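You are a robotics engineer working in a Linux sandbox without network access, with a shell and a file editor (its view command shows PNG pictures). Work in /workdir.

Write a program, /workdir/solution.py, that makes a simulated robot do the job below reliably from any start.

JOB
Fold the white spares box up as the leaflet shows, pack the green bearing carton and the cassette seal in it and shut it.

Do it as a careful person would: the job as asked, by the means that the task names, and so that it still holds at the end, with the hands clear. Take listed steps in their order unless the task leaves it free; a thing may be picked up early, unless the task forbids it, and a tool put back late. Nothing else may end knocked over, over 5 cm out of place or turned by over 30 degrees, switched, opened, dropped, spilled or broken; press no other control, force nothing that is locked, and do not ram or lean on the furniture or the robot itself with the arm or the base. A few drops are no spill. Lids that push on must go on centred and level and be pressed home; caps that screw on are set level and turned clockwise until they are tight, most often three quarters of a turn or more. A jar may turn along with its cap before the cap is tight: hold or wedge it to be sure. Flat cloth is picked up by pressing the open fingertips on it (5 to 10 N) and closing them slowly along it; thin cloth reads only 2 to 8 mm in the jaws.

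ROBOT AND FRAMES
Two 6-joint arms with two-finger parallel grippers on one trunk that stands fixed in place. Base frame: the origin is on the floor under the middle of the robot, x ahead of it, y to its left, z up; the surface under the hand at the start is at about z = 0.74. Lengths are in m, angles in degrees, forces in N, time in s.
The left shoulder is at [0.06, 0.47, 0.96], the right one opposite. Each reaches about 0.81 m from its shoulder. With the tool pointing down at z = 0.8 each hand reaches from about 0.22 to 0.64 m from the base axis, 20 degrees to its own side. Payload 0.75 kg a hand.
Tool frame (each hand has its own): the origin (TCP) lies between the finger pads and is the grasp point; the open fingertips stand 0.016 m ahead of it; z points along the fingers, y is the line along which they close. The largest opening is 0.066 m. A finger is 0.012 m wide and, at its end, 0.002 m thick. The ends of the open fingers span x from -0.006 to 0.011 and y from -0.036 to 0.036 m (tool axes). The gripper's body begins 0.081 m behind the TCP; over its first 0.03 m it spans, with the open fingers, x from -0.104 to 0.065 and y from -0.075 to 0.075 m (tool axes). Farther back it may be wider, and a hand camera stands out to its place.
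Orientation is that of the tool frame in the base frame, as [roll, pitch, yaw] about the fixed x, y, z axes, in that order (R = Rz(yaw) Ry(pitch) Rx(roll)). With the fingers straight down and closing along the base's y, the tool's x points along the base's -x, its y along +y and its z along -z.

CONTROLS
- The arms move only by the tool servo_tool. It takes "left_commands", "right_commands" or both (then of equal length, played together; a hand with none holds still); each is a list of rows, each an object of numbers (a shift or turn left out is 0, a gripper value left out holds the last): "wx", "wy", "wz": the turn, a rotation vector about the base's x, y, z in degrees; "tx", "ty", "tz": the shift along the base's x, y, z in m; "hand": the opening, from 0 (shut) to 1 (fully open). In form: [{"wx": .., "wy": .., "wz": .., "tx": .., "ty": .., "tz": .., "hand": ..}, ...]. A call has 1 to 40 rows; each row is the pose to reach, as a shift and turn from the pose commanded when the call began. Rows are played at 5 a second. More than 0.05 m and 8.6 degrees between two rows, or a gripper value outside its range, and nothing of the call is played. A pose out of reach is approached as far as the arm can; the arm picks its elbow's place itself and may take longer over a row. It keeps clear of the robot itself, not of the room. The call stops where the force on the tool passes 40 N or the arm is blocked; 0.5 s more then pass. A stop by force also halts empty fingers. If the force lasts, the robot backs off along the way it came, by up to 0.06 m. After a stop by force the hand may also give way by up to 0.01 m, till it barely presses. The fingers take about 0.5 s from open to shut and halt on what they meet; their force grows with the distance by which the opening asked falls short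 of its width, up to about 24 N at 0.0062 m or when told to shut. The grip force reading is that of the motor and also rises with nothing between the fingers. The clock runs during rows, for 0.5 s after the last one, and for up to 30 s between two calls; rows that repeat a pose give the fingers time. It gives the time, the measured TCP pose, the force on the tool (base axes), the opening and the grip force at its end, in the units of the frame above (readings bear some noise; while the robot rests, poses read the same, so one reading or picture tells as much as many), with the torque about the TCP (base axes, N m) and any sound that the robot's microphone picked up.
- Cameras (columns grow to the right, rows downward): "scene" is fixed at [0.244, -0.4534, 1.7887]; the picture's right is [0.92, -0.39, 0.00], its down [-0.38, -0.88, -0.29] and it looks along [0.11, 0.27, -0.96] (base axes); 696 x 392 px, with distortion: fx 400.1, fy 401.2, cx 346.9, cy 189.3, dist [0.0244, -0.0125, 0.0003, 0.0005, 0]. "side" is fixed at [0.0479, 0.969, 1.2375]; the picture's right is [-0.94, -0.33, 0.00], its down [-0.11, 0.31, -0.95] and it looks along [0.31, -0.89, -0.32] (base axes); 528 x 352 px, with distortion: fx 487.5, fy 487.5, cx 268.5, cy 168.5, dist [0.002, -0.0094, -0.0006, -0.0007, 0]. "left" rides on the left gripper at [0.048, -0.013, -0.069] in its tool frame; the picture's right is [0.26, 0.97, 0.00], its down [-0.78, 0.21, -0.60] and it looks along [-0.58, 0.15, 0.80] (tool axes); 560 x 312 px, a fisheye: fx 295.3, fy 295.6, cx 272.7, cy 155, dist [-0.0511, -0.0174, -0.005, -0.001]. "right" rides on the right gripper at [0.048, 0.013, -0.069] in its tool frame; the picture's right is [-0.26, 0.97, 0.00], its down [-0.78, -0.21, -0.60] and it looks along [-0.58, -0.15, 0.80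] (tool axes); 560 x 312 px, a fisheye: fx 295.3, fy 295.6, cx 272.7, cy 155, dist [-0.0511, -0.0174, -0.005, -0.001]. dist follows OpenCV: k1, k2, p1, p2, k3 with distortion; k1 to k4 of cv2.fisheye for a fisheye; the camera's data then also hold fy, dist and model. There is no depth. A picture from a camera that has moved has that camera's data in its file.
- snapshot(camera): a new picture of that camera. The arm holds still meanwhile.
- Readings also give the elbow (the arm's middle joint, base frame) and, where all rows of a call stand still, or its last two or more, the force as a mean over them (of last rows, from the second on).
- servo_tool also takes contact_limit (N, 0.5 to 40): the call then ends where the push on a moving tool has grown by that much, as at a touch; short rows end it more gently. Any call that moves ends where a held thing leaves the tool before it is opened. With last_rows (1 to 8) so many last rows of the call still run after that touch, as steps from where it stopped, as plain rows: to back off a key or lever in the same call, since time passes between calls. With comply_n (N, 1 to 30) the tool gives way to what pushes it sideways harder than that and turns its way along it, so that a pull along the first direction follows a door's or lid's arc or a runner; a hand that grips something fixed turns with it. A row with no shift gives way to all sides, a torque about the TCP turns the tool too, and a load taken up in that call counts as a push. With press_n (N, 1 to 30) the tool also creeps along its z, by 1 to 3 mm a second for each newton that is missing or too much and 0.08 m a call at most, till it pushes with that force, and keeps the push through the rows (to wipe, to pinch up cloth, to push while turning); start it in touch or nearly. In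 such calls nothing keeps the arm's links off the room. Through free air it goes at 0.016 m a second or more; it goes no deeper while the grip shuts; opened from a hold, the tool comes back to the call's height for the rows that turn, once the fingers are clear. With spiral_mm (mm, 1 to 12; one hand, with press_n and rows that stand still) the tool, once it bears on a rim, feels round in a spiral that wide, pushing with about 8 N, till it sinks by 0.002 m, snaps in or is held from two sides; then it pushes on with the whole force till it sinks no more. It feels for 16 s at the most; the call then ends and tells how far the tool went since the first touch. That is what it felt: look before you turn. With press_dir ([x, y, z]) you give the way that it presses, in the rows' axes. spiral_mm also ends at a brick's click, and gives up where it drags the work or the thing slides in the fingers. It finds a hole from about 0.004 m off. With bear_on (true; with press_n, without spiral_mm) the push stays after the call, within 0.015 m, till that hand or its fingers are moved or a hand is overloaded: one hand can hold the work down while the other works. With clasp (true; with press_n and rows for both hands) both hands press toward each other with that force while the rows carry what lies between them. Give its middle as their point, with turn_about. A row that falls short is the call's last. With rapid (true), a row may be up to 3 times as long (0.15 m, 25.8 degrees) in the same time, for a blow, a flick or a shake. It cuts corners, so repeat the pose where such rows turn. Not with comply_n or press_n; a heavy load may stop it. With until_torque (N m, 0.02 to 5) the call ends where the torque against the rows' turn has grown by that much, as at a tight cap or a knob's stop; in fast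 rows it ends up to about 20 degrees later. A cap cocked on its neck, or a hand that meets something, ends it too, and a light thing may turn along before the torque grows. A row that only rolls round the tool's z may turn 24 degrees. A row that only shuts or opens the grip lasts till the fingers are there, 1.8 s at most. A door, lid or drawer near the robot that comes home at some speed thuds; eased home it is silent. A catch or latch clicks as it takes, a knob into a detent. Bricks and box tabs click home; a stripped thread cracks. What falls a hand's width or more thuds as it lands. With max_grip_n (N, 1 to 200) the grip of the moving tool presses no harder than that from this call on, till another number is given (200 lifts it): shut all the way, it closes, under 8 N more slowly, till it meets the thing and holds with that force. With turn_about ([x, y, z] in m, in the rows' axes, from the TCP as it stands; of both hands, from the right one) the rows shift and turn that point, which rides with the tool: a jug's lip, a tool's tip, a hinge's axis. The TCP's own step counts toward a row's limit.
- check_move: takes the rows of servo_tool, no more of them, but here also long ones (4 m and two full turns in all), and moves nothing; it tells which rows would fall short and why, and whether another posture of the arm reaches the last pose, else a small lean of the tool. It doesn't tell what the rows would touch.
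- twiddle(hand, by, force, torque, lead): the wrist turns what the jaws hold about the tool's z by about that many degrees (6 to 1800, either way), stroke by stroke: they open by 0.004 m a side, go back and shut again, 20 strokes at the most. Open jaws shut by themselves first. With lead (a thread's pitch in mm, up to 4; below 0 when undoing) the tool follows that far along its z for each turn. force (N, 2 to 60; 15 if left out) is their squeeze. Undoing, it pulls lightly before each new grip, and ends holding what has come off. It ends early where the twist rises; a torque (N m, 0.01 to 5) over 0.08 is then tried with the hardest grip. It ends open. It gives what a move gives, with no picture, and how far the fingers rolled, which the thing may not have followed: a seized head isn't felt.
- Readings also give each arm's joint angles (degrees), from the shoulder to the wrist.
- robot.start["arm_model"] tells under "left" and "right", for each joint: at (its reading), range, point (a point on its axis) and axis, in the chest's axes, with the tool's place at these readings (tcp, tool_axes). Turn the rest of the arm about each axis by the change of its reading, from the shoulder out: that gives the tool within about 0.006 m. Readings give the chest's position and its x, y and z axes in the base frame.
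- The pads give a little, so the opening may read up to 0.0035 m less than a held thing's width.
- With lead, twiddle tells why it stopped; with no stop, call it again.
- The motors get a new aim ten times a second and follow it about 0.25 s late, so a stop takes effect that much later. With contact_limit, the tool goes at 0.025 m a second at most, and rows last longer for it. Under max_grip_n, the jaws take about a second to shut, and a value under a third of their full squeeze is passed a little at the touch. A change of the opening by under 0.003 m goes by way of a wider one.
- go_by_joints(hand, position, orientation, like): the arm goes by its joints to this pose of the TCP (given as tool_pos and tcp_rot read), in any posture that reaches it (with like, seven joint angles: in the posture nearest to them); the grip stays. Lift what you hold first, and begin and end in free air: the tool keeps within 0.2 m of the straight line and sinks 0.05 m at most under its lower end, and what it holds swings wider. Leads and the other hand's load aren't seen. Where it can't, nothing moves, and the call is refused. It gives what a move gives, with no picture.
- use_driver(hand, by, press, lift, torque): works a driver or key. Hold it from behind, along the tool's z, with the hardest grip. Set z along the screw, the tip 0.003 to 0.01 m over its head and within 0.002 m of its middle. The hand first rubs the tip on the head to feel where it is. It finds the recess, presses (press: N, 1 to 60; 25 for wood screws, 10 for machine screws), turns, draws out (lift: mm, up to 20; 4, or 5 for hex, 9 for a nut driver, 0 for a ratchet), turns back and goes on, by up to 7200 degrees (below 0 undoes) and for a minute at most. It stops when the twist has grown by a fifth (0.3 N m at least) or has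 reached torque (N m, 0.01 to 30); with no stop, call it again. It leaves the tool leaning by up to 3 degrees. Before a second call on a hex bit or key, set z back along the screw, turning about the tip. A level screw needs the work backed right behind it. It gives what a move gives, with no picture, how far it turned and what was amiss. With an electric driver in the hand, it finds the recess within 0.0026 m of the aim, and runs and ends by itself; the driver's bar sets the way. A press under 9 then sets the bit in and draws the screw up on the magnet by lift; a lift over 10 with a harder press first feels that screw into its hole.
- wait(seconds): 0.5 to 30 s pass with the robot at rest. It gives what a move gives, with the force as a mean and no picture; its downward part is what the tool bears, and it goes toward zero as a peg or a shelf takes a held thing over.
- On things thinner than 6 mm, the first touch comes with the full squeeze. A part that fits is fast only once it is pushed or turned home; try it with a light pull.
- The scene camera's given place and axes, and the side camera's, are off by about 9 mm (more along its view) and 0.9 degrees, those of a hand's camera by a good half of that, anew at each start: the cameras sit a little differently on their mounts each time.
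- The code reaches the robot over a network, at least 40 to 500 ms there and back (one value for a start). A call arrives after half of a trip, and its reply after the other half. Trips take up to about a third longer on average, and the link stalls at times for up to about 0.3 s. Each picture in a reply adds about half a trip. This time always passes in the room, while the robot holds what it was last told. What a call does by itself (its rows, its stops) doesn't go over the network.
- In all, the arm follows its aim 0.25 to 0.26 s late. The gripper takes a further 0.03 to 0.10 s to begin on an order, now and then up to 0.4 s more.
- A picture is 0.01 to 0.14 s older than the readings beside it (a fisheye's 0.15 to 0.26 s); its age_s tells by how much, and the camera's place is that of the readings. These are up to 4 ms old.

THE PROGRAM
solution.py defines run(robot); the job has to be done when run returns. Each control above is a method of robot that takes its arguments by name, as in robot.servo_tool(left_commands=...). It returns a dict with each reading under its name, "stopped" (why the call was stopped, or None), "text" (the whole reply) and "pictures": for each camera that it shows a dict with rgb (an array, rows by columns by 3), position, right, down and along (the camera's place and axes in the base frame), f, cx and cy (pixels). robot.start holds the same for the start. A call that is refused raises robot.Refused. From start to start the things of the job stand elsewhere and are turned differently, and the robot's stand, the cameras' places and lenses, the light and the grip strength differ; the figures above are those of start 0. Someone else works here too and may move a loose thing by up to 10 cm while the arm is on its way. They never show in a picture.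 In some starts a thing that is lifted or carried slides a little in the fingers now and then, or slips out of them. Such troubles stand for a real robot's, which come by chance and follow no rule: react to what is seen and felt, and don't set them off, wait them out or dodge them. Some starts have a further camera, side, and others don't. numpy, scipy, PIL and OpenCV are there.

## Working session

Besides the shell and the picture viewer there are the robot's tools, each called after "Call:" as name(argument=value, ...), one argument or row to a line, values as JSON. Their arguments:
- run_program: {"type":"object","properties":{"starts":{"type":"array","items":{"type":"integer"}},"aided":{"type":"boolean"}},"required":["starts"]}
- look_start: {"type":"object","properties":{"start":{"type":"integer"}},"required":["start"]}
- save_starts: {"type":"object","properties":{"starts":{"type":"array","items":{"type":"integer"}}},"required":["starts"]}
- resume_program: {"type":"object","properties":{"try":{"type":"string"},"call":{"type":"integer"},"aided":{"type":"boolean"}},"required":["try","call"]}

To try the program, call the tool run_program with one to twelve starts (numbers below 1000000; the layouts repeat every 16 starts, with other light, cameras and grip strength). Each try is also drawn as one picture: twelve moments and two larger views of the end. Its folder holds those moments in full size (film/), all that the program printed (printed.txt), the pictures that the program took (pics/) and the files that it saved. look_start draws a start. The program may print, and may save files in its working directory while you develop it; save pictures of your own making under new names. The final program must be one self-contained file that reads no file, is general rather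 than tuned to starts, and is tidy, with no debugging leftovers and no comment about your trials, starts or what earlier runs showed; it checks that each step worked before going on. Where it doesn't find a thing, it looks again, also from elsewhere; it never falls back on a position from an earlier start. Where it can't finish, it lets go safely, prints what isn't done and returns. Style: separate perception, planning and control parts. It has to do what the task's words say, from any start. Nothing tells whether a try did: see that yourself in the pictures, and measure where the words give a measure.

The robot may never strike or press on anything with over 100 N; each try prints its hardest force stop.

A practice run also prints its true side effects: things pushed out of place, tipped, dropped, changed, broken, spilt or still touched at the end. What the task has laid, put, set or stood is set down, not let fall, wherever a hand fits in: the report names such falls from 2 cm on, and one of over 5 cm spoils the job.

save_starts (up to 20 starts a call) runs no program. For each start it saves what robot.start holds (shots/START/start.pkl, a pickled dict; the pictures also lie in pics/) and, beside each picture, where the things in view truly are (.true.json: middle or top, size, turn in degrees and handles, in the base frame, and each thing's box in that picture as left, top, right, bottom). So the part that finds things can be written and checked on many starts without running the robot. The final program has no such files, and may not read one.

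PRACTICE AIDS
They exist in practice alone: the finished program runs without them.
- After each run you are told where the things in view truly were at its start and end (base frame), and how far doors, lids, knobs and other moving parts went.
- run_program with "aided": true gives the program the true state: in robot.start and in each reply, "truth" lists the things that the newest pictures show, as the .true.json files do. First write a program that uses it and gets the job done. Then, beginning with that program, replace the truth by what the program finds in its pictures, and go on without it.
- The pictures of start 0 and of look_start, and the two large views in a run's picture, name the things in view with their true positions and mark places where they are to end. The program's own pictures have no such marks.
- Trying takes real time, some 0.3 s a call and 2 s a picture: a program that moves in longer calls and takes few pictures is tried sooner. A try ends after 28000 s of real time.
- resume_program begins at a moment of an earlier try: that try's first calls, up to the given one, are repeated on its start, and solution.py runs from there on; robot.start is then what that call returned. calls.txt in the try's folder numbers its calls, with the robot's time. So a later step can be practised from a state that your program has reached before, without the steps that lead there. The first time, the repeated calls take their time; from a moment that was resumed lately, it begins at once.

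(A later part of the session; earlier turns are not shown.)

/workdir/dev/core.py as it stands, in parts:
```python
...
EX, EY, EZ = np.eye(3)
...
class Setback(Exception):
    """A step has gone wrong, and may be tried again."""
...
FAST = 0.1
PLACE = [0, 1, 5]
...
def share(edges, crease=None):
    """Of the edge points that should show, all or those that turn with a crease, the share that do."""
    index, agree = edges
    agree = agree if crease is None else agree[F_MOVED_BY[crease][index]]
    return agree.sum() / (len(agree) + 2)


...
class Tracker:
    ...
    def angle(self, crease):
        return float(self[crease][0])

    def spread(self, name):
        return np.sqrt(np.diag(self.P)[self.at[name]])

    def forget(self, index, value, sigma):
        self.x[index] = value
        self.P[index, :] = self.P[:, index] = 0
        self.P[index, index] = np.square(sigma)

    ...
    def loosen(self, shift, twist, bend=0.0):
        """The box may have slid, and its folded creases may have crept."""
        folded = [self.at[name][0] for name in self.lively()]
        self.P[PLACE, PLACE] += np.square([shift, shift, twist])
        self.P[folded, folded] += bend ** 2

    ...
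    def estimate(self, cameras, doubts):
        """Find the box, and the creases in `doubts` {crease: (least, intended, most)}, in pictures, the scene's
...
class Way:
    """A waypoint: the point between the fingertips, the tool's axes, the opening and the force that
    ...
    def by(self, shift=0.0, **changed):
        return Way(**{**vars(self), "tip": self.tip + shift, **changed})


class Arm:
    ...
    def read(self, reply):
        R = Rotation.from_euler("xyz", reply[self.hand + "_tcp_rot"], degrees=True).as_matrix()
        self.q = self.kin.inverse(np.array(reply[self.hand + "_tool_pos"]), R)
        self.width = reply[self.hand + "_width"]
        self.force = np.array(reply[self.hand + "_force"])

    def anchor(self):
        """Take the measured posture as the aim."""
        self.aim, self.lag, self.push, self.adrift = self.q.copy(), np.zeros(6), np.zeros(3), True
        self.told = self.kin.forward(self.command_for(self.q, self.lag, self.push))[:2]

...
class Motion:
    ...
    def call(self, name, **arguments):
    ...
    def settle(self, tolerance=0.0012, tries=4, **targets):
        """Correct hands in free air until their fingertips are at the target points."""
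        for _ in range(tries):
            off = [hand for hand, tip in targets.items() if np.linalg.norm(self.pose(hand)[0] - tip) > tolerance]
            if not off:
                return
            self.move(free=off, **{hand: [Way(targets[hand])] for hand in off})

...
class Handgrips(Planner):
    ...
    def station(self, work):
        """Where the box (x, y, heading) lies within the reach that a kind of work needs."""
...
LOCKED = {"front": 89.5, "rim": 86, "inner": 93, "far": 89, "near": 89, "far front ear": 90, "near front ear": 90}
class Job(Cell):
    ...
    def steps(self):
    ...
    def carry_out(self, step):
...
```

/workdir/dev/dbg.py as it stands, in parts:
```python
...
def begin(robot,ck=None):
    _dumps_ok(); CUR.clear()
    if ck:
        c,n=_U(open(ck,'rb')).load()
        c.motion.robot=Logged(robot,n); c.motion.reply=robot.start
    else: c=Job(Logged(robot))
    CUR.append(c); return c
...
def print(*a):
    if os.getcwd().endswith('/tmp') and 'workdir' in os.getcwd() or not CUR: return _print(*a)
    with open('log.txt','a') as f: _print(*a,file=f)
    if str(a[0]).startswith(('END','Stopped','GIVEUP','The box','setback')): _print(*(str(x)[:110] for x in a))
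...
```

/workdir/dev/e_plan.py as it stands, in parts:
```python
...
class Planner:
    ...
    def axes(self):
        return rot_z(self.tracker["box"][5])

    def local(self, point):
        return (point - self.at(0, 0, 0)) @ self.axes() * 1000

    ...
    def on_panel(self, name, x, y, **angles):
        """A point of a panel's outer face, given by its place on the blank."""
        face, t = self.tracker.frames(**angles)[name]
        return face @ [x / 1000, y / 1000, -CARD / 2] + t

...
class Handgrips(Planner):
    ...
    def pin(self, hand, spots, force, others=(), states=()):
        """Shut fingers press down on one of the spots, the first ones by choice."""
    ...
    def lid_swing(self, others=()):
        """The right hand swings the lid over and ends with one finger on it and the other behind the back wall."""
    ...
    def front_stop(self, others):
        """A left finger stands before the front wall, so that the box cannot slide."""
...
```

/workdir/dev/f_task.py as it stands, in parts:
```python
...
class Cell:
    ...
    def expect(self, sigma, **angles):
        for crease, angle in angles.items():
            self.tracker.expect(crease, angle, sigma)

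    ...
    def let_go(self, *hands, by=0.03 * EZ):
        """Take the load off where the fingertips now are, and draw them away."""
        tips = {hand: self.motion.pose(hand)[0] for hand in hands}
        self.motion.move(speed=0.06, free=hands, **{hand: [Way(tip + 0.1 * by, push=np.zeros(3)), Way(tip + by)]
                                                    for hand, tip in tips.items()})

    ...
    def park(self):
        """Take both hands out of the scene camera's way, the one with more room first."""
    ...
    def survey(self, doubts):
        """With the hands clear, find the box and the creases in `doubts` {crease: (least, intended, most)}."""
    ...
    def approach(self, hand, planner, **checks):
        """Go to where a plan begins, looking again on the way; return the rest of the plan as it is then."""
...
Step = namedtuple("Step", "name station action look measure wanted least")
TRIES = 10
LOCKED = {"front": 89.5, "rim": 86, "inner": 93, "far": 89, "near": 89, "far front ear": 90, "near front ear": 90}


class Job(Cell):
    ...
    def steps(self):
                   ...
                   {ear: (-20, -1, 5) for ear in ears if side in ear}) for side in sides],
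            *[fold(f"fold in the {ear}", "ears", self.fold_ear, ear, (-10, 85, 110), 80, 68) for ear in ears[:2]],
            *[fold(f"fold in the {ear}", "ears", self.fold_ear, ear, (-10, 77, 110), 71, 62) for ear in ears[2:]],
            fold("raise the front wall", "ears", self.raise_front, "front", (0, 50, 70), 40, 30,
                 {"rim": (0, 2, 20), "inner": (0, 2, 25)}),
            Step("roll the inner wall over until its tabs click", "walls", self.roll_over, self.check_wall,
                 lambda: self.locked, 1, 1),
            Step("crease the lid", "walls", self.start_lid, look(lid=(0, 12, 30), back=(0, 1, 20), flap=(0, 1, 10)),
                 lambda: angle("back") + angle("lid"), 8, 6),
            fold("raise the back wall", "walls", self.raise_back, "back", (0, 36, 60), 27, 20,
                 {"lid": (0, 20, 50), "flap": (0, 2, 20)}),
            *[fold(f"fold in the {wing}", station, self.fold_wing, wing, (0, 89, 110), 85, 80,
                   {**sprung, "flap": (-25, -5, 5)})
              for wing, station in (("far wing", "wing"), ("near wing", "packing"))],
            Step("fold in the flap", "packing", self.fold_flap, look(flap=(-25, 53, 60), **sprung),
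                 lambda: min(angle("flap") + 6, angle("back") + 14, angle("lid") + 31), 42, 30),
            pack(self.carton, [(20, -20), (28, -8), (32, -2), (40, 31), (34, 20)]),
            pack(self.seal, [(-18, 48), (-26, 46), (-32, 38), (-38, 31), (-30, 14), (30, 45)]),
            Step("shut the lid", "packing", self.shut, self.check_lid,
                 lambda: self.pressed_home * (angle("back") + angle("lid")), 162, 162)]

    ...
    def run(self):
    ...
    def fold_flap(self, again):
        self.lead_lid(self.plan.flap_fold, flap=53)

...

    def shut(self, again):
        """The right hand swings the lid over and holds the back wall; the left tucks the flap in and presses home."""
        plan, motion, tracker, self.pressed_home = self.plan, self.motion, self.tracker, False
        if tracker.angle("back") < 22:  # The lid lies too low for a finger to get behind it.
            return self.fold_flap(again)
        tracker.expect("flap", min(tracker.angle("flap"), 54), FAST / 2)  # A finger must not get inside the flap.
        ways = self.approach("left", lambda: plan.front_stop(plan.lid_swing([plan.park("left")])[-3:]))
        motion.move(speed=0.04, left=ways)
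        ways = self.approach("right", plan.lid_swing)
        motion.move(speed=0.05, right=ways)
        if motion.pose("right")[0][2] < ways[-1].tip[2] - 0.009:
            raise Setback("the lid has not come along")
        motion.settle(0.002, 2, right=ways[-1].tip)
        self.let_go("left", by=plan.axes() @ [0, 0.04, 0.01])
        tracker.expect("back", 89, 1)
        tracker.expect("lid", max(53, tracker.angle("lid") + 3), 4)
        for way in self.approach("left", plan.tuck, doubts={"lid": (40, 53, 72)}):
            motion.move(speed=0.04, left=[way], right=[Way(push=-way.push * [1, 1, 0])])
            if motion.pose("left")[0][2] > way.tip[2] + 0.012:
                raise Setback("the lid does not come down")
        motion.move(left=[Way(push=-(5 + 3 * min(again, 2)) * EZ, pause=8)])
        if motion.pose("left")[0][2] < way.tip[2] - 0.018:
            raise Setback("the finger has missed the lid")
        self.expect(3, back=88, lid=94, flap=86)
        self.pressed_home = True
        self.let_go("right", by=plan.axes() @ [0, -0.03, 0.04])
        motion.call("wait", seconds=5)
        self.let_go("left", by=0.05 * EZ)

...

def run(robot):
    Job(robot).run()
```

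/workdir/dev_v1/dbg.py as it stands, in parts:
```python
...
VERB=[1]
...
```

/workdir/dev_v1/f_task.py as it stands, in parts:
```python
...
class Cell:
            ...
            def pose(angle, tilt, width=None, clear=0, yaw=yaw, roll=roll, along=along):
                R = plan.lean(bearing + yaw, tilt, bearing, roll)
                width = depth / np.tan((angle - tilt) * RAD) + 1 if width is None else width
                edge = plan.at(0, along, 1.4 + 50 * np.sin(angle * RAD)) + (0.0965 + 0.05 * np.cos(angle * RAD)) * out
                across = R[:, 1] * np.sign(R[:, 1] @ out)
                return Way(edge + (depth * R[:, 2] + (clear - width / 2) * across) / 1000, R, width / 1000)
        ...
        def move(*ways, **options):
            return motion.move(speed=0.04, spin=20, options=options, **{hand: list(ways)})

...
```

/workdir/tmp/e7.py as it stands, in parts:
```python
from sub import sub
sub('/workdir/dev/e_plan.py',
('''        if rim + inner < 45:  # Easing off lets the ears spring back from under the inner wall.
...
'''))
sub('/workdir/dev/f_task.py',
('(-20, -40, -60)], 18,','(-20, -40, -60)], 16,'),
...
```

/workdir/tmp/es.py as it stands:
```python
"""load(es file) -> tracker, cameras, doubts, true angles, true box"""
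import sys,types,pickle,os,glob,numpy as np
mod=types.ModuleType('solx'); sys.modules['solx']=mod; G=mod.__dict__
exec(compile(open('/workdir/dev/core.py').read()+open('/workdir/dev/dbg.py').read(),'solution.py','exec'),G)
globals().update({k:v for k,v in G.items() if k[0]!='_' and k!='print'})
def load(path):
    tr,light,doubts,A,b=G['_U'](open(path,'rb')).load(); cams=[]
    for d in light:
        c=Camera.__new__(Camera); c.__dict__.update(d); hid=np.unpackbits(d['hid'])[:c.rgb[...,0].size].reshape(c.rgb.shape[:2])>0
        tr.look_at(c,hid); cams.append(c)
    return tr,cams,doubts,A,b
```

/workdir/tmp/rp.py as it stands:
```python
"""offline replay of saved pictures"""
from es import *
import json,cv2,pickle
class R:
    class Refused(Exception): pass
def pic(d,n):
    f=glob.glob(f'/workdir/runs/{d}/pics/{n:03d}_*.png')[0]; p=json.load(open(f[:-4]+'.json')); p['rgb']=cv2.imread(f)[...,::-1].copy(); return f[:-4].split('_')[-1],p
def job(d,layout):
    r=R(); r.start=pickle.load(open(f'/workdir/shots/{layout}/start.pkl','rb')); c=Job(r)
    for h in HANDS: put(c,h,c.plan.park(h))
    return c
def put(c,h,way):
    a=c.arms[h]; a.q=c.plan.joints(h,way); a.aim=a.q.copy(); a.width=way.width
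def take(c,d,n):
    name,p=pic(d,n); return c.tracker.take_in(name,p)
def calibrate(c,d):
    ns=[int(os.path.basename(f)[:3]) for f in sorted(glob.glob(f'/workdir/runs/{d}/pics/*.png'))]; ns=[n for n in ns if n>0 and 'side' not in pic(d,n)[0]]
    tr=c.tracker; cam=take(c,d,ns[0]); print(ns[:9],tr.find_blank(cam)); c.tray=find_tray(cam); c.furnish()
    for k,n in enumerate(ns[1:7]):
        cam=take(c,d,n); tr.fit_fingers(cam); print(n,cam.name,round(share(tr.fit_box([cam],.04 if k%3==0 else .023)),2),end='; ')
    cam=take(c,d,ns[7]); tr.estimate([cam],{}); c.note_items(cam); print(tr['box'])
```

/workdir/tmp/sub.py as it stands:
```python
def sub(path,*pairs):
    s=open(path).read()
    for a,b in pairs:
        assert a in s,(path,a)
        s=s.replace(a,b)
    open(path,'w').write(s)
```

View /workdir/tmp/m.png

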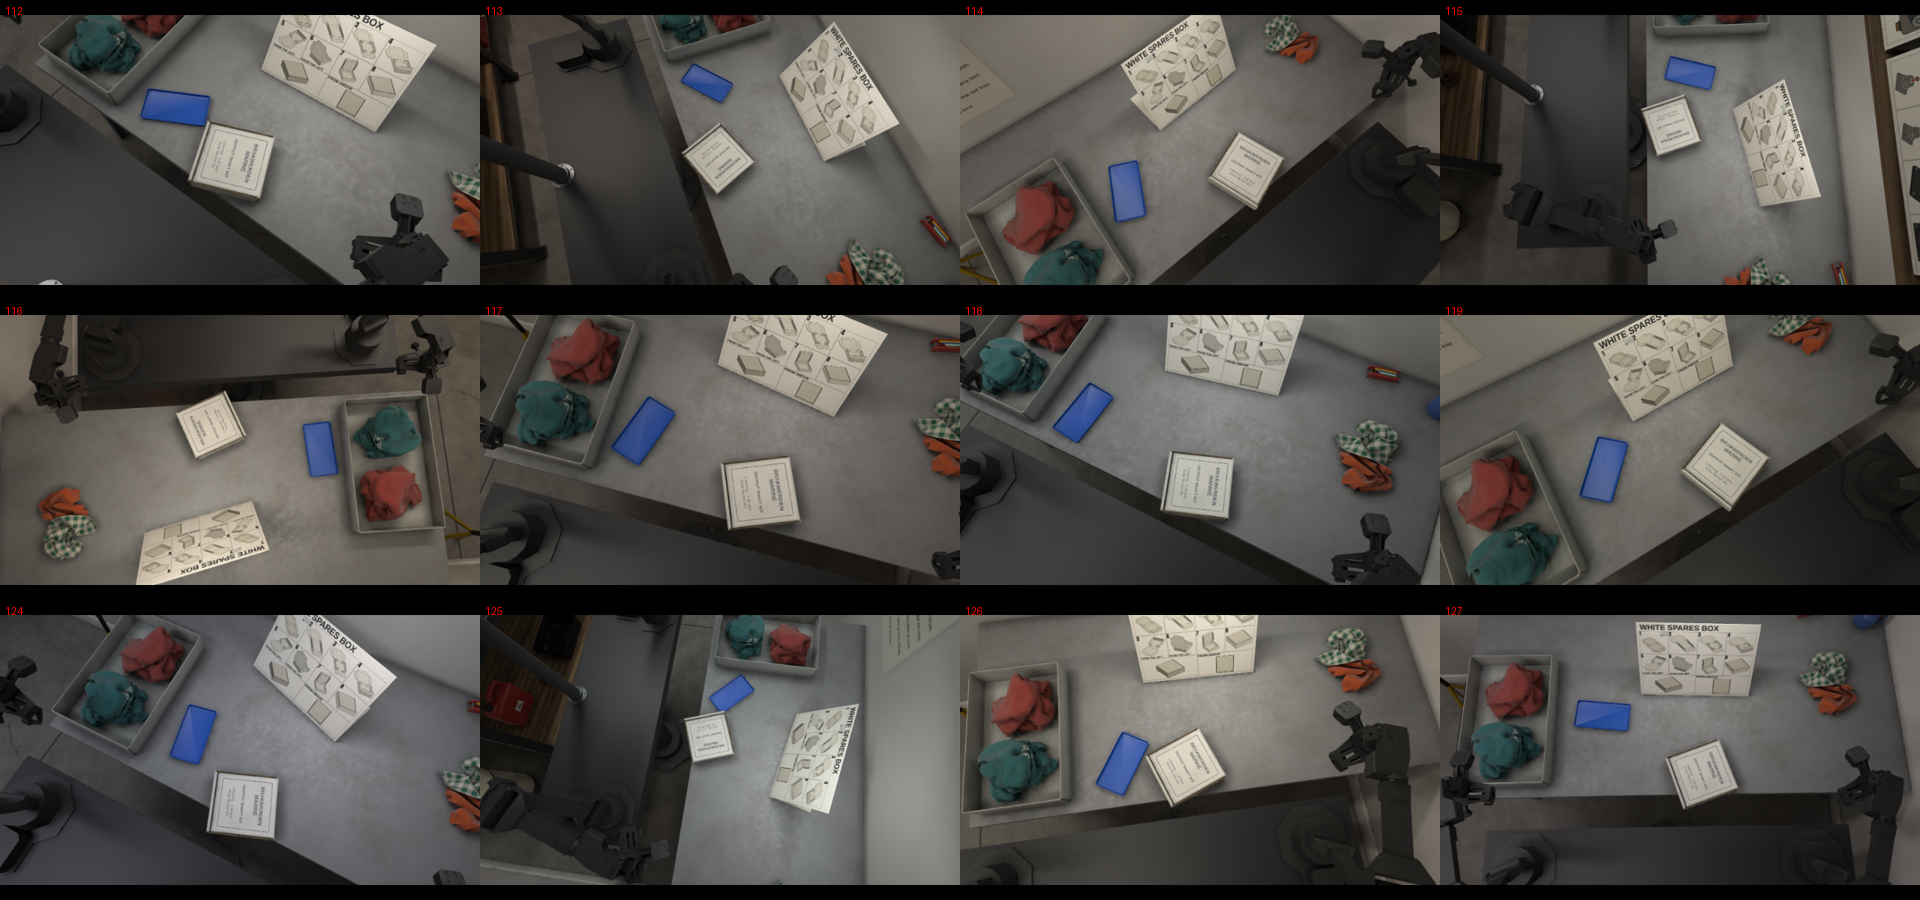

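View /workdir/runs/068_start124/film.png

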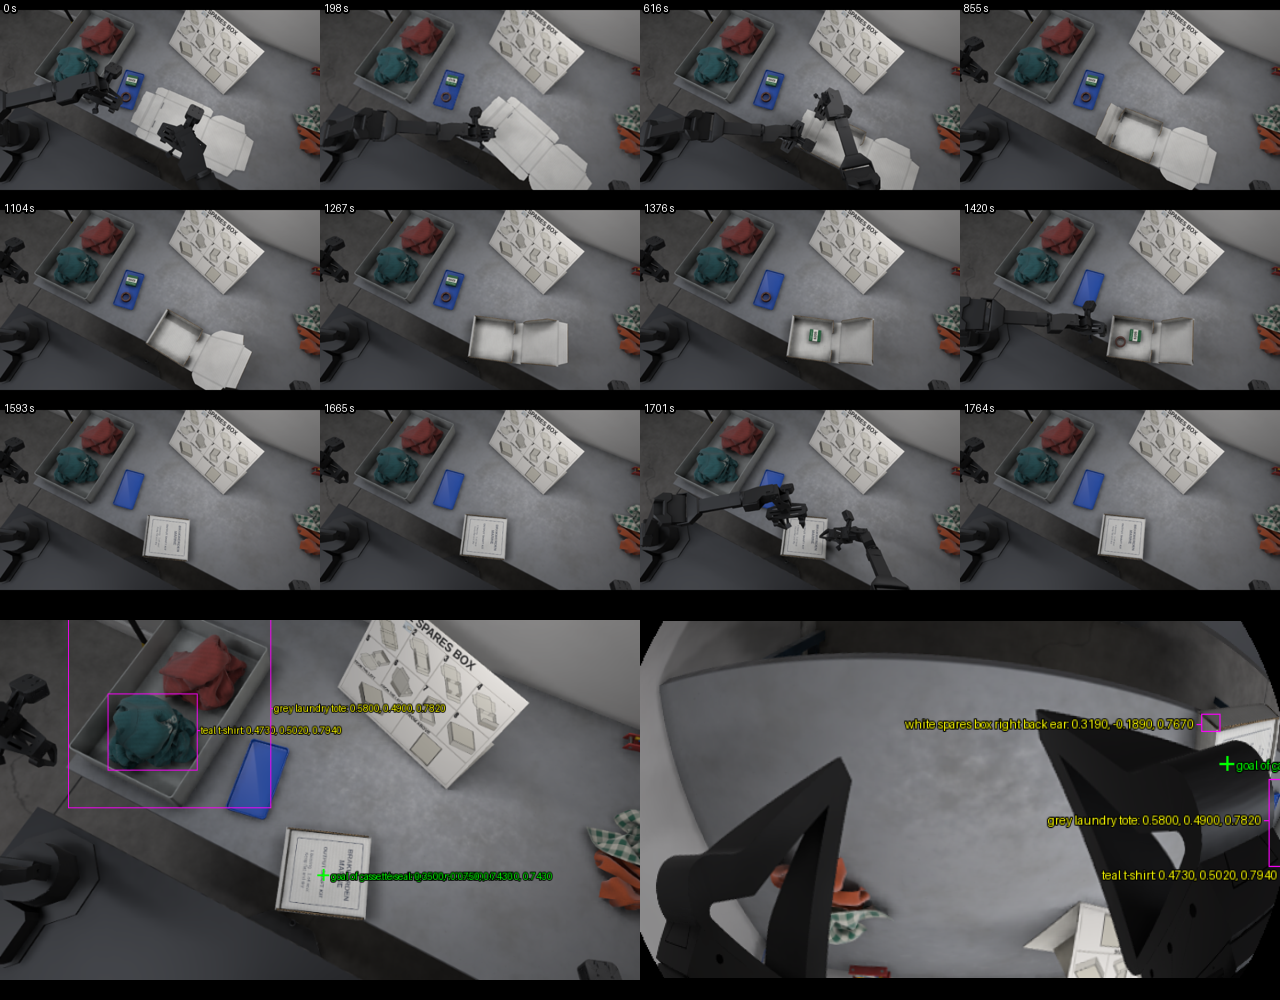

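```bash
cd /workdir/tmp; cat mont.py; ls ../runs/068_start124/pics/*.png | tail -45 | xargs -n1 basename | tr '\n' ' '; echo; awk '$2>1480' ../runs/068_start124/calls.txt | awk '{printf "%s:%s:%s ",$1,$2,substr($4,1,4)}'
```

```text
import sys,cv2,numpy as np,glob,os
d=sys.argv[1]; lo,hi=int(sys.argv[2]),int(sys.argv[3]); pat=sys.argv[4] if len(sys.argv)>4 else ''; cols=int(sys.argv[5]) if len(sys.argv)>5 else 3
fs=[f for f in sorted(glob.glob(f'/workdir/runs/{d}/pics/*.png')) if lo<=int(os.path.basename(f)[:3])<=hi and pat in f]
ims=[]
for f in fs:
    im=cv2.resize(cv2.imread(f),(1500//cols,int(1500//cols*.563)),interpolation=cv2.INTER_AREA); cv2.putText(im,os.path.basename(f)[:-4],(4,16),0,.55,(0,255,255),2); ims.append(im)
ims+=[ims[0]*0]*(-len(ims)%cols)
cv2.imwrite('m.png',np.vstack([np.hstack(ims[i:i+cols]) for i in range(0,len(ims),cols)]))
498_left.png 503_scene.png 504_left.png 507_left.png 509_scene.png 511_left.png 513_scene.png 514_left.png 519_scene.png 520_left.png 523_left.png 525_scene.png 527_scene.png 528_left.png 534_scene.png 535_right.png 542_scene.png 543_left.png 562_scene.png 564_right.png 567_right.png 569_scene.png 572_right.png 575_right.png 578_scene.png 581_right.png 584_right.png 587_scene.png 589_scene.png 590_left.png 594_scene.png 595_right.png 606_scene.png 608_right.png 610_scene.png 611_scene.png 612_scene.png 614_scene.png 615_left.png 619_scene.png 620_right.png 627_scene.png 628_left.png 647_scene.png 649_right.png 
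525:1481.6:serv 526:1486.7:serv 527:1486.8:snap 528:1494.0:serv 529:1494.1:snap 530:1504.7:serv 531:1506.9:serv 532:1507.0:snap 533:1514.6:serv 534:1516.3:snap 535:1526.3:serv 536:1527.5:serv 537:1527.6:snap 538:1537.5:serv 539:1540.7:serv 540:1540.8:snap 541:1550.8:serv 542:1551.6:serv 543:1551.9:snap 544:1562.5:serv 545:1564.9:serv 546:1565.0:snap 547:1575.0:serv 548:1578.2:serv 549:1578.3:snap 550:1588.3:serv 551:1592.9:serv 552:1593.1:snap 553:1601.0:serv 554:1601.1:snap 555:1601.3:snap 556:1603.2:serv 557:1604.5:serv 558:1609.8:serv 559:1609.9:snap 560:1610.1:snap 561:1619.6:serv 562:1621.0:serv 563:1624.5:serv 564:1626.2:serv 565:1628.0:serv 566:1629.4:serv 567:1631.2:serv 568:1639.9:serv 569:1641.7:serv 570:1648.8:serv 571:1648.9:snap 572:1657.2:serv 573:1657.4:snap 574:1664.9:serv 575:1665.1:snap 576:1665.7:snap 577:1666.3:snap 578:1673.9:serv 579:1674.0:snap 580:1674.2:snap 581:1676.0:serv 582:1677.3:serv 583:1682.8:serv 584:1682.9:snap 585:1683.2:snap 586:1684.5:serv 587:1688.3:serv 588:1689.2:serv 589:1690.0:serv 590:1691.6:serv 591:1700.7:serv 592:1700.8:snap 593:1701.0:snap 594:1706.3:serv 595:1707.7:serv 596:1710.7:serv 597:1712.1:serv 598:1713.7:serv 599:1715.0:serv 600:1716.0:serv 601:1717.5:serv 602:1719.5:serv 603:1720.5:serv 604:1721.7:serv 605:1730.3:serv 606:1731.5:serv 607:1733.4:serv 608:1739.0:wait 609:1741.2:serv 610:1746.3:serv 611:1752.8:serv 612:1752.9:snap 613:1758.4:serv 614:1758.5:snap 615:1763.8:serv 
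```

```bash
cd /workdir/tmp; python mont.py 068_start124 534 649 '' 5
```

```text
(no output)
```

View /workdir/tmp/m.png

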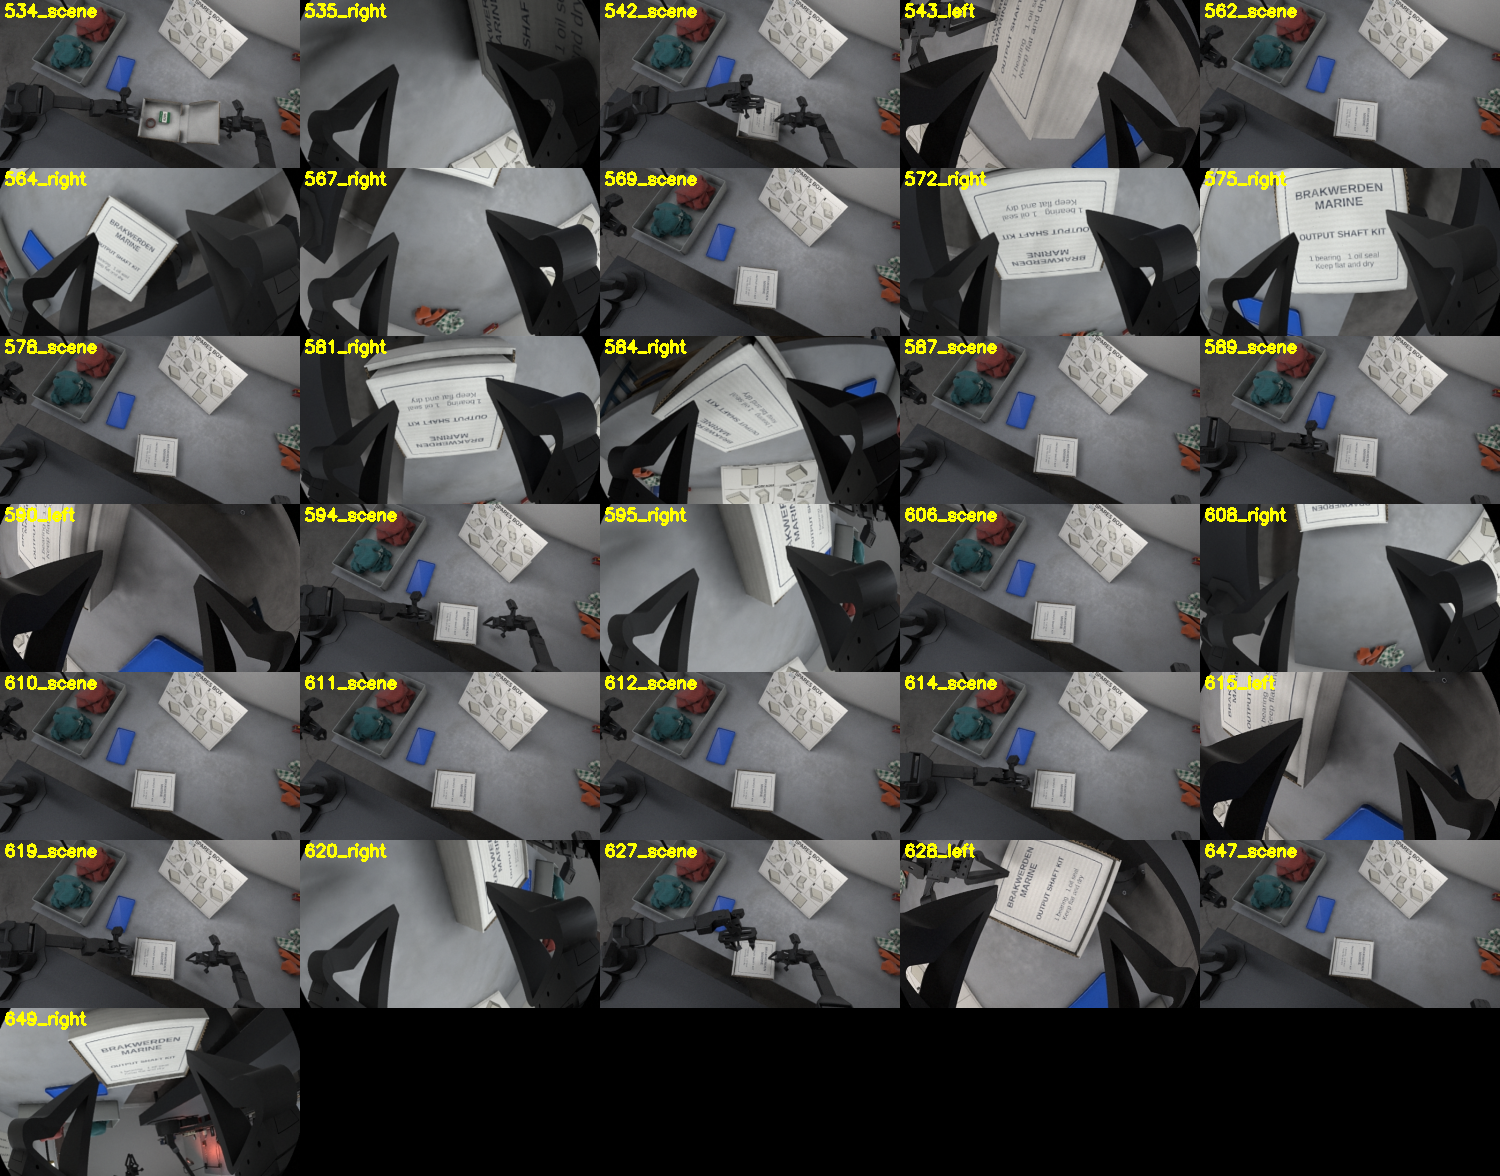

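```bash
cd /workdir/tmp; awk '$2>1425 && $2<1490' ../runs/068_start124/calls.txt | awk '{printf "%s:%s:%s ",$1,$2,substr($4,1,4)}'; echo; echo; tail -32 ../runs/068_start126/calls.txt | awk '{printf "%s:%s:%s ",$1,$2,substr($4,1,4)}'; echo; grep -h "lid does not come\|missed the lid\|not come along" ../runs/06[2-8]*/printed.txt | cut -c1-60 | sort | uniq -c; sed -n 1,60p ../dev/dbg.py | cut -c1-220
```

```text
498:1431.0:serv 499:1431.1:snap 500:1431.3:snap 501:1432.9:serv 502:1437.8:serv 503:1438.6:serv 504:1439.4:serv 505:1441.0:serv 506:1448.8:serv 507:1448.9:snap 508:1449.1:snap 509:1451.5:serv 510:1452.3:serv 511:1453.7:serv 512:1456.3:serv 513:1458.3:serv 514:1459.5:serv 515:1461.2:serv 516:1462.2:serv 517:1463.8:serv 518:1465.7:serv 519:1466.7:serv 520:1467.9:serv 521:1469.6:serv 522:1471.4:serv 523:1472.8:serv 524:1474.6:serv 525:1481.6:serv 526:1486.7:serv 527:1486.8:snap 

526:1629.3:serv 527:1634.4:serv 528:1635.5:serv 529:1636.6:serv 530:1638.5:serv 531:1646.6:serv 532:1647.0:snap 533:1647.5:snap 534:1649.7:serv 535:1651.7:serv 536:1654.3:serv 537:1656.5:serv 538:1658.2:serv 539:1660.2:serv 540:1661.5:serv 541:1663.2:serv 542:1664.9:serv 543:1666.2:serv 544:1667.7:serv 545:1676.7:serv 546:1677.8:serv 547:1679.6:serv 548:1685.5:wait 549:1687.6:serv 550:1692.7:serv 551:1700.1:serv 552:1700.5:snap 553:1706.2:serv 554:1706.6:snap 555:1716.4:serv 556:1716.8:snap 557:1725.7:serv 
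      2 setback: the lid does not come down


# ---- development aids
import pickle, time, glob, os, traceback
np.set_printoptions(precision=4,suppress=True,linewidth=170)
TRUE={'front wall':'front','wall top':'rim','inner wall':'inner','back wall':'back','lid':'lid','lid flap':'flap','left side':'far','right side':'near','left front ear':'far front ear','right front ear':'near front ear',
def things(o):
    t=o.get('truth',[]); return t['things'] if isinstance(t,dict) else t
def true_angles(o): return {TRUE[t['name'][17:]]:t['now'] for t in things(o) if t['name'][17:] in TRUE}
def true_box(o):
    for t in things(o):
        if t['name']=='white spares box': return np.array([*t['centre'],wrap(t['yaw']-180),t['tilt']])
def short(n): return ''.join(w[0] for w in n.split()) if ' ' in n else n
def overlay(tr,cams,scale=2):
    out=[];k=0; ag=tr.agree
    for cam in cams:
        im=cv2.resize(cam.rgb[...,::-1].copy(),None,fx=scale,fy=scale,interpolation=cv2.INTER_CUBIC)
        idx,px,mark=cam.marks
        for u,a,m in zip(px,ag[k:k+len(idx)],mark): cv2.circle(im,tuple(((u+.5)*scale-.5).round().astype(int)),1,[(0,255,0),(255,255,0),(255,0,0),(0,255,255),(255,0,255)][m] if a else (0,0,255),-1)
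        k+=len(idx); out.append(im)
    return out
class Logged:
    def __init__(s,robot,n=0): s.r=robot; s.start=robot.start; s.Refused=robot.Refused; s.n=n; s.pics={}
    def __getattr__(s,name):
        def f(**k):
            o=getattr(s.r,name)(**k); s.n+=1
            if name=='snapshot': s.pics[k['camera']]=o
            if o.get('stopped') or any(w in o['text'] for w in('sound','reach','heard','click')): print('   !',s.n,(o.get('stopped') or '')[:80],[l[:90] for l in o['text'].split('\n') if not l.startswith(('left_','right_
            return o
        return f
CUR=[]; SHOWN={}; VERB=[1]; KEEP=[1]
def N(): return CUR[0].motion.robot.n
_est=Tracker.estimate
def _est2(s,cams,doubts):
    if not CUR: return _est(s,cams,doubts)
    o=CUR[0].motion.robot.pics.get('scene',{}); A=true_angles(o); b=true_box(o)
    if KEEP[0]:
        light=[{k:v for k,v in vars(c).items() if k not in('tints','warm','plain','light','marks')}|{'hid':np.packbits(np.isnan(c.light))} for c in cams]
        pickle.dump((s,light,doubts,A,b),open(f'es_{N():03d}.pkl','wb'))
    t=time.time(); e=_est(s,cams,doubts)
    sh=[]
    for c in cams:
        er,H,w=s.measure_box(c,0.003,F_PANEL>=0); m=c.marks[2]!=GROOVE; sh.append(f'{c.name[0]}{((np.abs(er)<2)&(w>0))[m].mean() if m.any() else 0:.2f}/{m.sum()}')
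    out=f'{N():4d}  est {" ".join(sh)} box {(s.x[PLACE]*[1e3,1e3,1]).round(1)}'
    if b is not None: out+=f' err {((s.x[PLACE]-b[[0,1,3]])*[1e3,1e3,1]).round(1)}'
    for k in CREASES:
        if k in doubts or abs(s.angle(k)-A.get(k,s.angle(k)))>5: out+=f' {short(k)}={s.angle(k):.0f}~{s.spread(k)[0]:.1f}'+(f'({share(e,k):.2f})' if k in doubts else '')+(f'T{A[k]:.0f}' if k in A else '')
    print(out+f' {time.time()-t:.1f}s'); return e
Tracker.estimate=_est2
_fb=Tracker.fit_box
def save(c,tag):
    rb=c.motion.robot; rep=c.motion.reply; c.motion.robot=c.motion.reply=None
    c.saved_at=rep.get('time_s',0); pickle.dump((c,rb.n),open(f'ck_{tag}.pkl','wb')); c.motion.robot,c.motion.reply=rb,rep
class _U(pickle.Unpickler):
    def find_class(s,m,n): return globals()[n] if n in globals() and not m.startswith(('numpy','scipy','builtins')) else super().find_class(m,n)
def _dumps_ok():
    import sys,types
    m=Tracker.__module__
    if m not in sys.modules or not hasattr(sys.modules[m],'Tracker'):
        mod=types.ModuleType('solx'); mod.__dict__.update(globals()); sys.modules['solx']=mod
```

```bash
cd /workdir/tmp; python - <<'E'
from sub import sub
s=open('/workdir/dev/f_task.py').read()
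a=s.index('    def shut(self, again):'); b=s.index('def run(robot):')
s=s[:a]+'''    def lid_turn(self):
        return self.tracker.angle("back") + self.tracker.angle("lid")

    def shut(self, again):
        self.pressed_home = False
        if self.tracker.angle("back") < 22:  # The lid lies too low for a finger to get behind it.
            self.fold_flap(again)
        elif self.lid_turn() < TUCKED:
            self.tuck_in(again)
        else:
            home, = self.approach("left", self.plan.lid_press)
            self.motion.move(speed=0.04, left=[home])
            self.press_home(home, again)
            self.let_go("left", by=0.05 * EZ)

    def tuck_in(self, again):
        """The right hand swings the lid over and holds the back wall; the left tucks the flap in and presses home."""
        plan, motion, tracker = self.plan, self.motion, self.tracker
        tracker.expect("flap", min(tracker.angle("flap"), 54), FAST / 2)  # A finger must not get inside the flap.
        ways = self.approach("left", lambda: plan.front_stop(plan.lid_swing([plan.park("left")])[-3:]))
        motion.move(speed=0.04, left=ways)
        ways = self.approach("right", plan.lid_swing)
        motion.move(speed=0.05, right=ways)
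        if motion.pose("right")[0][2] < ways[-1].tip[2] - 0.009:
            raise Setback("the lid has not come along")
        motion.settle(0.002, 2, right=ways[-1].tip)
        self.let_go("left", by=plan.axes() @ [0, 0.04, 0.01])
        tracker.expect("back", 89, 1)
        tracker.expect("lid", max(53, tracker.angle("lid") + 3), 4)
        ways = self.approach("left", plan.tuck, doubts={"lid": (40, 53, 72)})
        for way in ways:
            if way is ways[-3]:
                self.expect(3, back=88, lid=94, flap=86)
            motion.move(speed=0.04, left=[way], right=[Way(push=-way.push * [1, 1, 0])])
            if motion.pose("left")[0][2] > way.tip[2] + 0.012:
                raise Setback("the lid does not come down")
        self.press_home(ways[-1], again)
        self.let_go("right", by=plan.axes() @ [0, -0.03, 0.04])
        motion.call("wait", seconds=5)
        self.let_go("left", by=0.05 * EZ)

    def press_home(self, home, again):
        """Hold the lid down until its creases have settled, and feel whether it is where a shut lid is."""
        self.motion.move(left=[Way(push=-(5 + 3 * min(again, 2)) * EZ, pause=8)])
        if not -0.018 < self.motion.pose("left")[0][2] - home.tip[2] < 0.012:
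            raise Setback("the finger does not rest on a shut lid")
        self.expect(3, back=88, lid=94, flap=86)
        self.pressed_home = True

    def check_lid(self):
        if self.lid_turn() >= TUCKED:
            self.survey({"lid": (45, 94, 98), "back": (45, 88, 92), "flap": (0, 86, 100)})
        else:
            self.expect(5, back=48, flap=50)
            self.survey({"lid": (0, 50, 62), "back": (0, 48, 60), "flap": (0, 50, 70)})


'''+s[b:]
open('/workdir/dev/f_task.py','w').write(s)
sub('/workdir/dev/f_task.py',
('''                 lambda: self.pressed_home * (angle("back") + angle("lid")), 162, 162)]''','''                 lambda: self.pressed_home * self.lid_turn(), TUCKED, TUCKED)]'''),
('''                 lambda: angle("back") + angle("lid"), 8, 6),''','''                 self.lid_turn, 8, 6),'''),
('TRIES = 10\n','TRIES = 10\nTUCKED = 162  # Back wall and lid have turned this far together only with the flap inside the box.\n'))
open('/workdir/dev/e_plan.py','a').write('')
s=open('/workdir/dev/e_plan.py').read().rstrip('\n')+'''

    def lid_press(self):
        """The left hand's shut fingers come down on the front of a lid whose flap is tucked in."""
        spots = [self.local(self.on_panel("lid", x, -313, back=90, lid=90)) for x in (0, -30, 30)]
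        way = self.pin("left", spots, 0)[1]
        return [way.by(0.05 * EZ), way]

'''
open('/workdir/dev/e_plan.py','w').write(s)
E
tail -c 300 ../dev/e_plan.py | cat -A | tail -4; cat ../dev/build.py; grep -n "^def begin" -A14 ../dev/dbg.py | cut -c1-200; grep -n "^def load\|^def resume\|^def auto" -A10 ../dev/dbg.py | cut -c1-200
```

```text
        spots = [self.local(self.on_panel("lid", x, -313, back=90, lid=90)) for x in (0, -30, 30)]$
        way = self.pin("left", spots, 0)[1]$
        return [way.by(0.05 * EZ), way]$
$
import sys,glob
parts=sorted(glob.glob('/workdir/dev/[a-f]_*.py'))
src=''.join(open(p).read() for p in parts)
open('/workdir/dev/core.py','w').write(src)
if len(sys.argv)>1 and sys.argv[1]=='final': open('/workdir/solution.py','w').write(''.join(l for l in src.splitlines(True) if '# DEV' not in l).rstrip()+'\n')
elif len(sys.argv)>1: open('/workdir/solution.py','w').write(src+open('/workdir/dev/dbg.py').read()+open(sys.argv[1]).read())
63:def begin(robot,ck=None):
64-    _dumps_ok(); CUR.clear()
65-    if ck:
66-        c,n=_U(open(ck,'rb')).load()
67-        c.motion.robot=Logged(robot,n); c.motion.reply=robot.start
68-    else: c=Job(Logged(robot))
69-    CUR.append(c); return c
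70-def where(c,tag='',hands=HANDS):
71-    s=f'{N():4d}    {tag}'
72-    for h in hands:
73-        p=c.plan.local(c.motion.pose(h)[0]); a=c.plan.local(c.motion.aim(h)[0]); s+=f' | {h[0]} {p.round().astype(int)} e{(p-a).round(1)} F{c.arms[h].force.round().astype(int)} w{c.arms[h].width*1e
74-    A=true_angles(c.motion.reply); b=true_box(c.motion.reply)
75-    if A: s+=' '+' '.join(f'{short(k)}={v:.0f}' for k,v in sorted(A.items()) if abs(v-SHOWN.get(k,0))>1.6)+(f' [{b[0]*1e3:.0f} {b[1]*1e3:.0f} {b[2]*1e3:.0f} {b[3]:.0f} {b[4]:.0f}]' if b is not None
76-    SHOWN.update({k:v for k,v in A.items() if abs(v-SHOWN.get(k,0))>1.6}); print(s)
77-_call=Motion.call; _move=Motion.move; INFREE=[0]
156:def auto(ck=None,stop=99,verb=1,steps=99,tries=99):
157-    def run(robot):
158-        STOP[0]=stop; VERB[0]=verb; CAP[0]=tries
159-        path,k=which(robot,ck) if isinstance(ck,str) else ck(robot) if ck else (None,0); c=begin(robot,path); print('from',path)
160-        if not ck: c.run()
161-        else:
162-            try:
163-                for step in c.steps()[k:k+steps]: c.carry_out(step)
164-            except GiveUp as e: print('GIVEUP',e)
165-        save(c,'end'); print('END call',N(),'t',c.motion.reply.get('time_s'),{short(k):round(c.tracker.angle(k)) for k in CREASES})
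166-    return run
```

Call:
save_starts(
  starts=[124],
)

```text
shots/124: start.pkl, pics/000_scene.true.json, pics/000_right.true.json, pics/000_left.true.json, pics/000_side.true.json
```

```bash
cd /workdir; python dev/build.py; cd tmp; cat > mk124.py <<'E'
from rp import *
d='068_start124'; c=job(d,124); calibrate(c,d); tr=c.tracker
for k,v in {**LOCKED,'far back ear':85,'near back ear':85,'far wing':89,'near wing':89}.items(): tr.expect(k,v,FAST/2)
for k,v in dict(back=40,lid=20,flap=50).items(): tr.expect(k,v,8)
tr.forget(PLACE,c.plan.station('packing'),[.01,.01,4])
e=tr.estimate([take(c,d,525)],{'back':(15,37,55),'lid':(5,20,42)}); print(share(e),tr.x[PLACE],c.lid_turn())
c.carton.handled=c.seal.handled=True; c.locked=True
c.expect(3,back=88,lid=94,flap=86)
c.motion.robot=c.motion.reply=None; pickle.dump((c,526),open('ck124.pkl','wb'))
tr.loosen(.008,3,2)
e=tr.estimate([take(c,d,562)],{"lid": (45, 94, 98), "back": (45, 88, 92), "flap": (0, 86, 100)}); print(share(e),share(e,'lid'),tr.x[PLACE],tr.angle('back'),tr.angle('lid'),tr.spread('lid'))
w=c.plan.lid_press(); print([c.plan.local(x.tip) for x in w])
E
ls ../shots/124 2>&1; OMP_NUM_THREADS=1 python mk124.py 2>&1 | tail -8 | cut -c1-250
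cat > t124.py <<'E'

def run(robot):
    VERB[0]=1; c=begin(robot,'/workdir/tmp/ck124.pkl')
    for a in c.arms.values(): a.read(robot.start); a.aim_width=a.width; a.anchor()
    c.check_lid(); c.carry_out(c.steps()[-1]); print('END',c.pressed_home,c.lid_turn())
E
```

```text
pics
start.pkl
[2, 5, 7, 10, 15, 17, 20, 23, 26] 0.9909638554216867
5 right 0.81; 7 right 0.98; 10 right 0.83; 15 left 0.91; 17 left 0.79; 20 left 0.84; [ 0.4443 -0.0941  0.7413  0.004  -0.0028  2.9358]
0.8757396449704142 [ 0.3573 -0.1141 20.4175] 57.63930279755472
0.6334841628959276 0.6228070175438597 [ 0.3551 -0.1056 21.6722] 89.04473014784017 86.15261833189815 [3.1826]
[array([  0.4917,  54.8284, 104.1938]), array([ 0.4917, 54.8284, 54.1938])]
```

```bash
cd /workdir; python dev/build.py tmp/t124.py
```

```text
(no output)
```

Call:
resume_program(
  try="068_start124",
  call=526,
  aided=true,
)

```text
start 124: the program ran to its end; ended at 1536 s after 20 calls; force stops 0; side effects: none; picture: runs/070_start124/film.png
truly, at the start (base frame, m): white spares box middle [0.446, -0.098, 0.741], turned -178.0 degrees; green bearing carton middle [0.545, 0.205, 0.754], turned 103.0 degrees; white spares box inside top [0.446, -0.1, 0.743], turned -178.0 degrees; cassette seal middle [0.45, 0.188, 0.752], turned -80.0 degrees; white spares box right side middle [0.325, -0.102, 0.741], turned to 0.0 degrees (shut 90.0, open 0.0); white spares box right back ear middle [0.329, -0.228, 0.741], turned to 0.0 degrees (shut 90.0, open 0.0); white spares box right front ear middle [0.321, 0.025, 0.741], turned to -0.0 degrees (shut 90.0, open 0.0); white spares box inner wall middle [0.441, 0.085, 0.741], turned to 0.0 degrees (shut 90.0, open 0.0); white spares box wall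 top middle [0.442, 0.057, 0.741], turned to -0.0 degrees (shut 90.0, open 0.0); white spares box back wall middle [0.45, -0.225, 0.741], turned to -0.0 degrees (shut 90.0, open 0.0); white spares box front wall middle [0.442, 0.028, 0.741], turned to -0.0 degrees (shut 90.0, open 0.0); blue order tray middle [0.497, 0.196, 0.746], turned 100.0 degrees; white spares box right lid wing middle [0.343, -0.353, 0.741], turned to 0.0 degrees (shut 90.0, open 0.0); white spares box lid middle [0.454, -0.346, 0.741], turned to 0.0 degrees (shut 90.0, open 0.0); white spares box left side middle [0.568, -0.094, 0.741], turned to 0.0 degrees (shut 90.0, open 0.0); white spares box left front ear middle [0.564, 0.033, 0.741], turned to -0.0 degrees (shut 90.0, open 0.0)
truly, at the end (base frame, m): white spares box middle [0.352, -0.094, 0.741], turned -159.0 degrees; green bearing carton middle [0.376, -0.105, 0.753], turned 21.0 degrees; white spares box inside top [0.353, -0.096, 0.743], turned -159.0 degrees; cassette seal middle [0.316, -0.054, 0.751], turned -113.0 degrees; teal t-shirt middle [0.473, 0.502, 0.794], its own corners (two of the hem, then the upper outer ends) [[0.533, 0.509, 0.746], [0.522, 0.535, 0.745], [0.554, 0.503, 0.758], [0.511, 0.598, 0.783]], the middle of its top edge [0.453, 0.552, 0.848], 10% lying open; grey laundry tote middle [0.58, 0.49, 0.782], turned 180.0 degrees; white spares box right back ear middle [0.323, -0.211, 0.767], turned to 89.6 degrees (shut 90.0, open 0.0)
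truly, parts that move: white spares box right side turns from 90 (shut) to 0 (open) degrees: 0 at the start, 0 to 141.9 on the way, 89.6 at the end; white spares box right back ear turns from 90 (shut) to 0 (open) degrees: 0 at the start, -12.7 to 141.4 on the way, 89.6 at the end; white spares box right front ear turns from 90 (shut) to 0 (open) degrees: -0 at the start, -12.4 to 127.7 on the way, 89.6 at the end; white spares box inner wall turns from 90 (shut) to 0 (open) degrees: 0 at the start, 0 to 120.6 on the way, 92.6 at the end; white spares box wall top turns from 90 (shut) to 0 (open) degrees: -0 at the start, -0.2 to 88.1 on the way, 87.3 at the end; white spares box back wall turns from 90 (shut) to 0 (open) degrees: -0 at the start, -1.7 to 90.5 on the way, 87.6 at the end; white spares box front wall turns from 90 (shut) to 0 (open) degrees: -0 at the start, -1.7 to 92.2 on the way, 89.5 at the end; white spares box right lid wing turns from 90 (shut) to 0 (open) degrees: 0 at the start, 0 to 146.4 on the way, 87.9 at the end
setback: the right hand finds no posture with enough room
setback: the right hand finds no posture with enough room
setback: the right hand finds no posture with enough room
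END True 178.42519996503063
```

```bash
cd /workdir; cp tmp/final_068.py solution.py; grep -v "option\|side_grip" runs/070_start124/printed.txt | cut -c1-210 | head -40
```

```text
setback: the right hand finds no posture with enough room
setback: the right hand finds no posture with enough room
setback: the right hand finds no posture with enough room
END True 178.42519996503063
```

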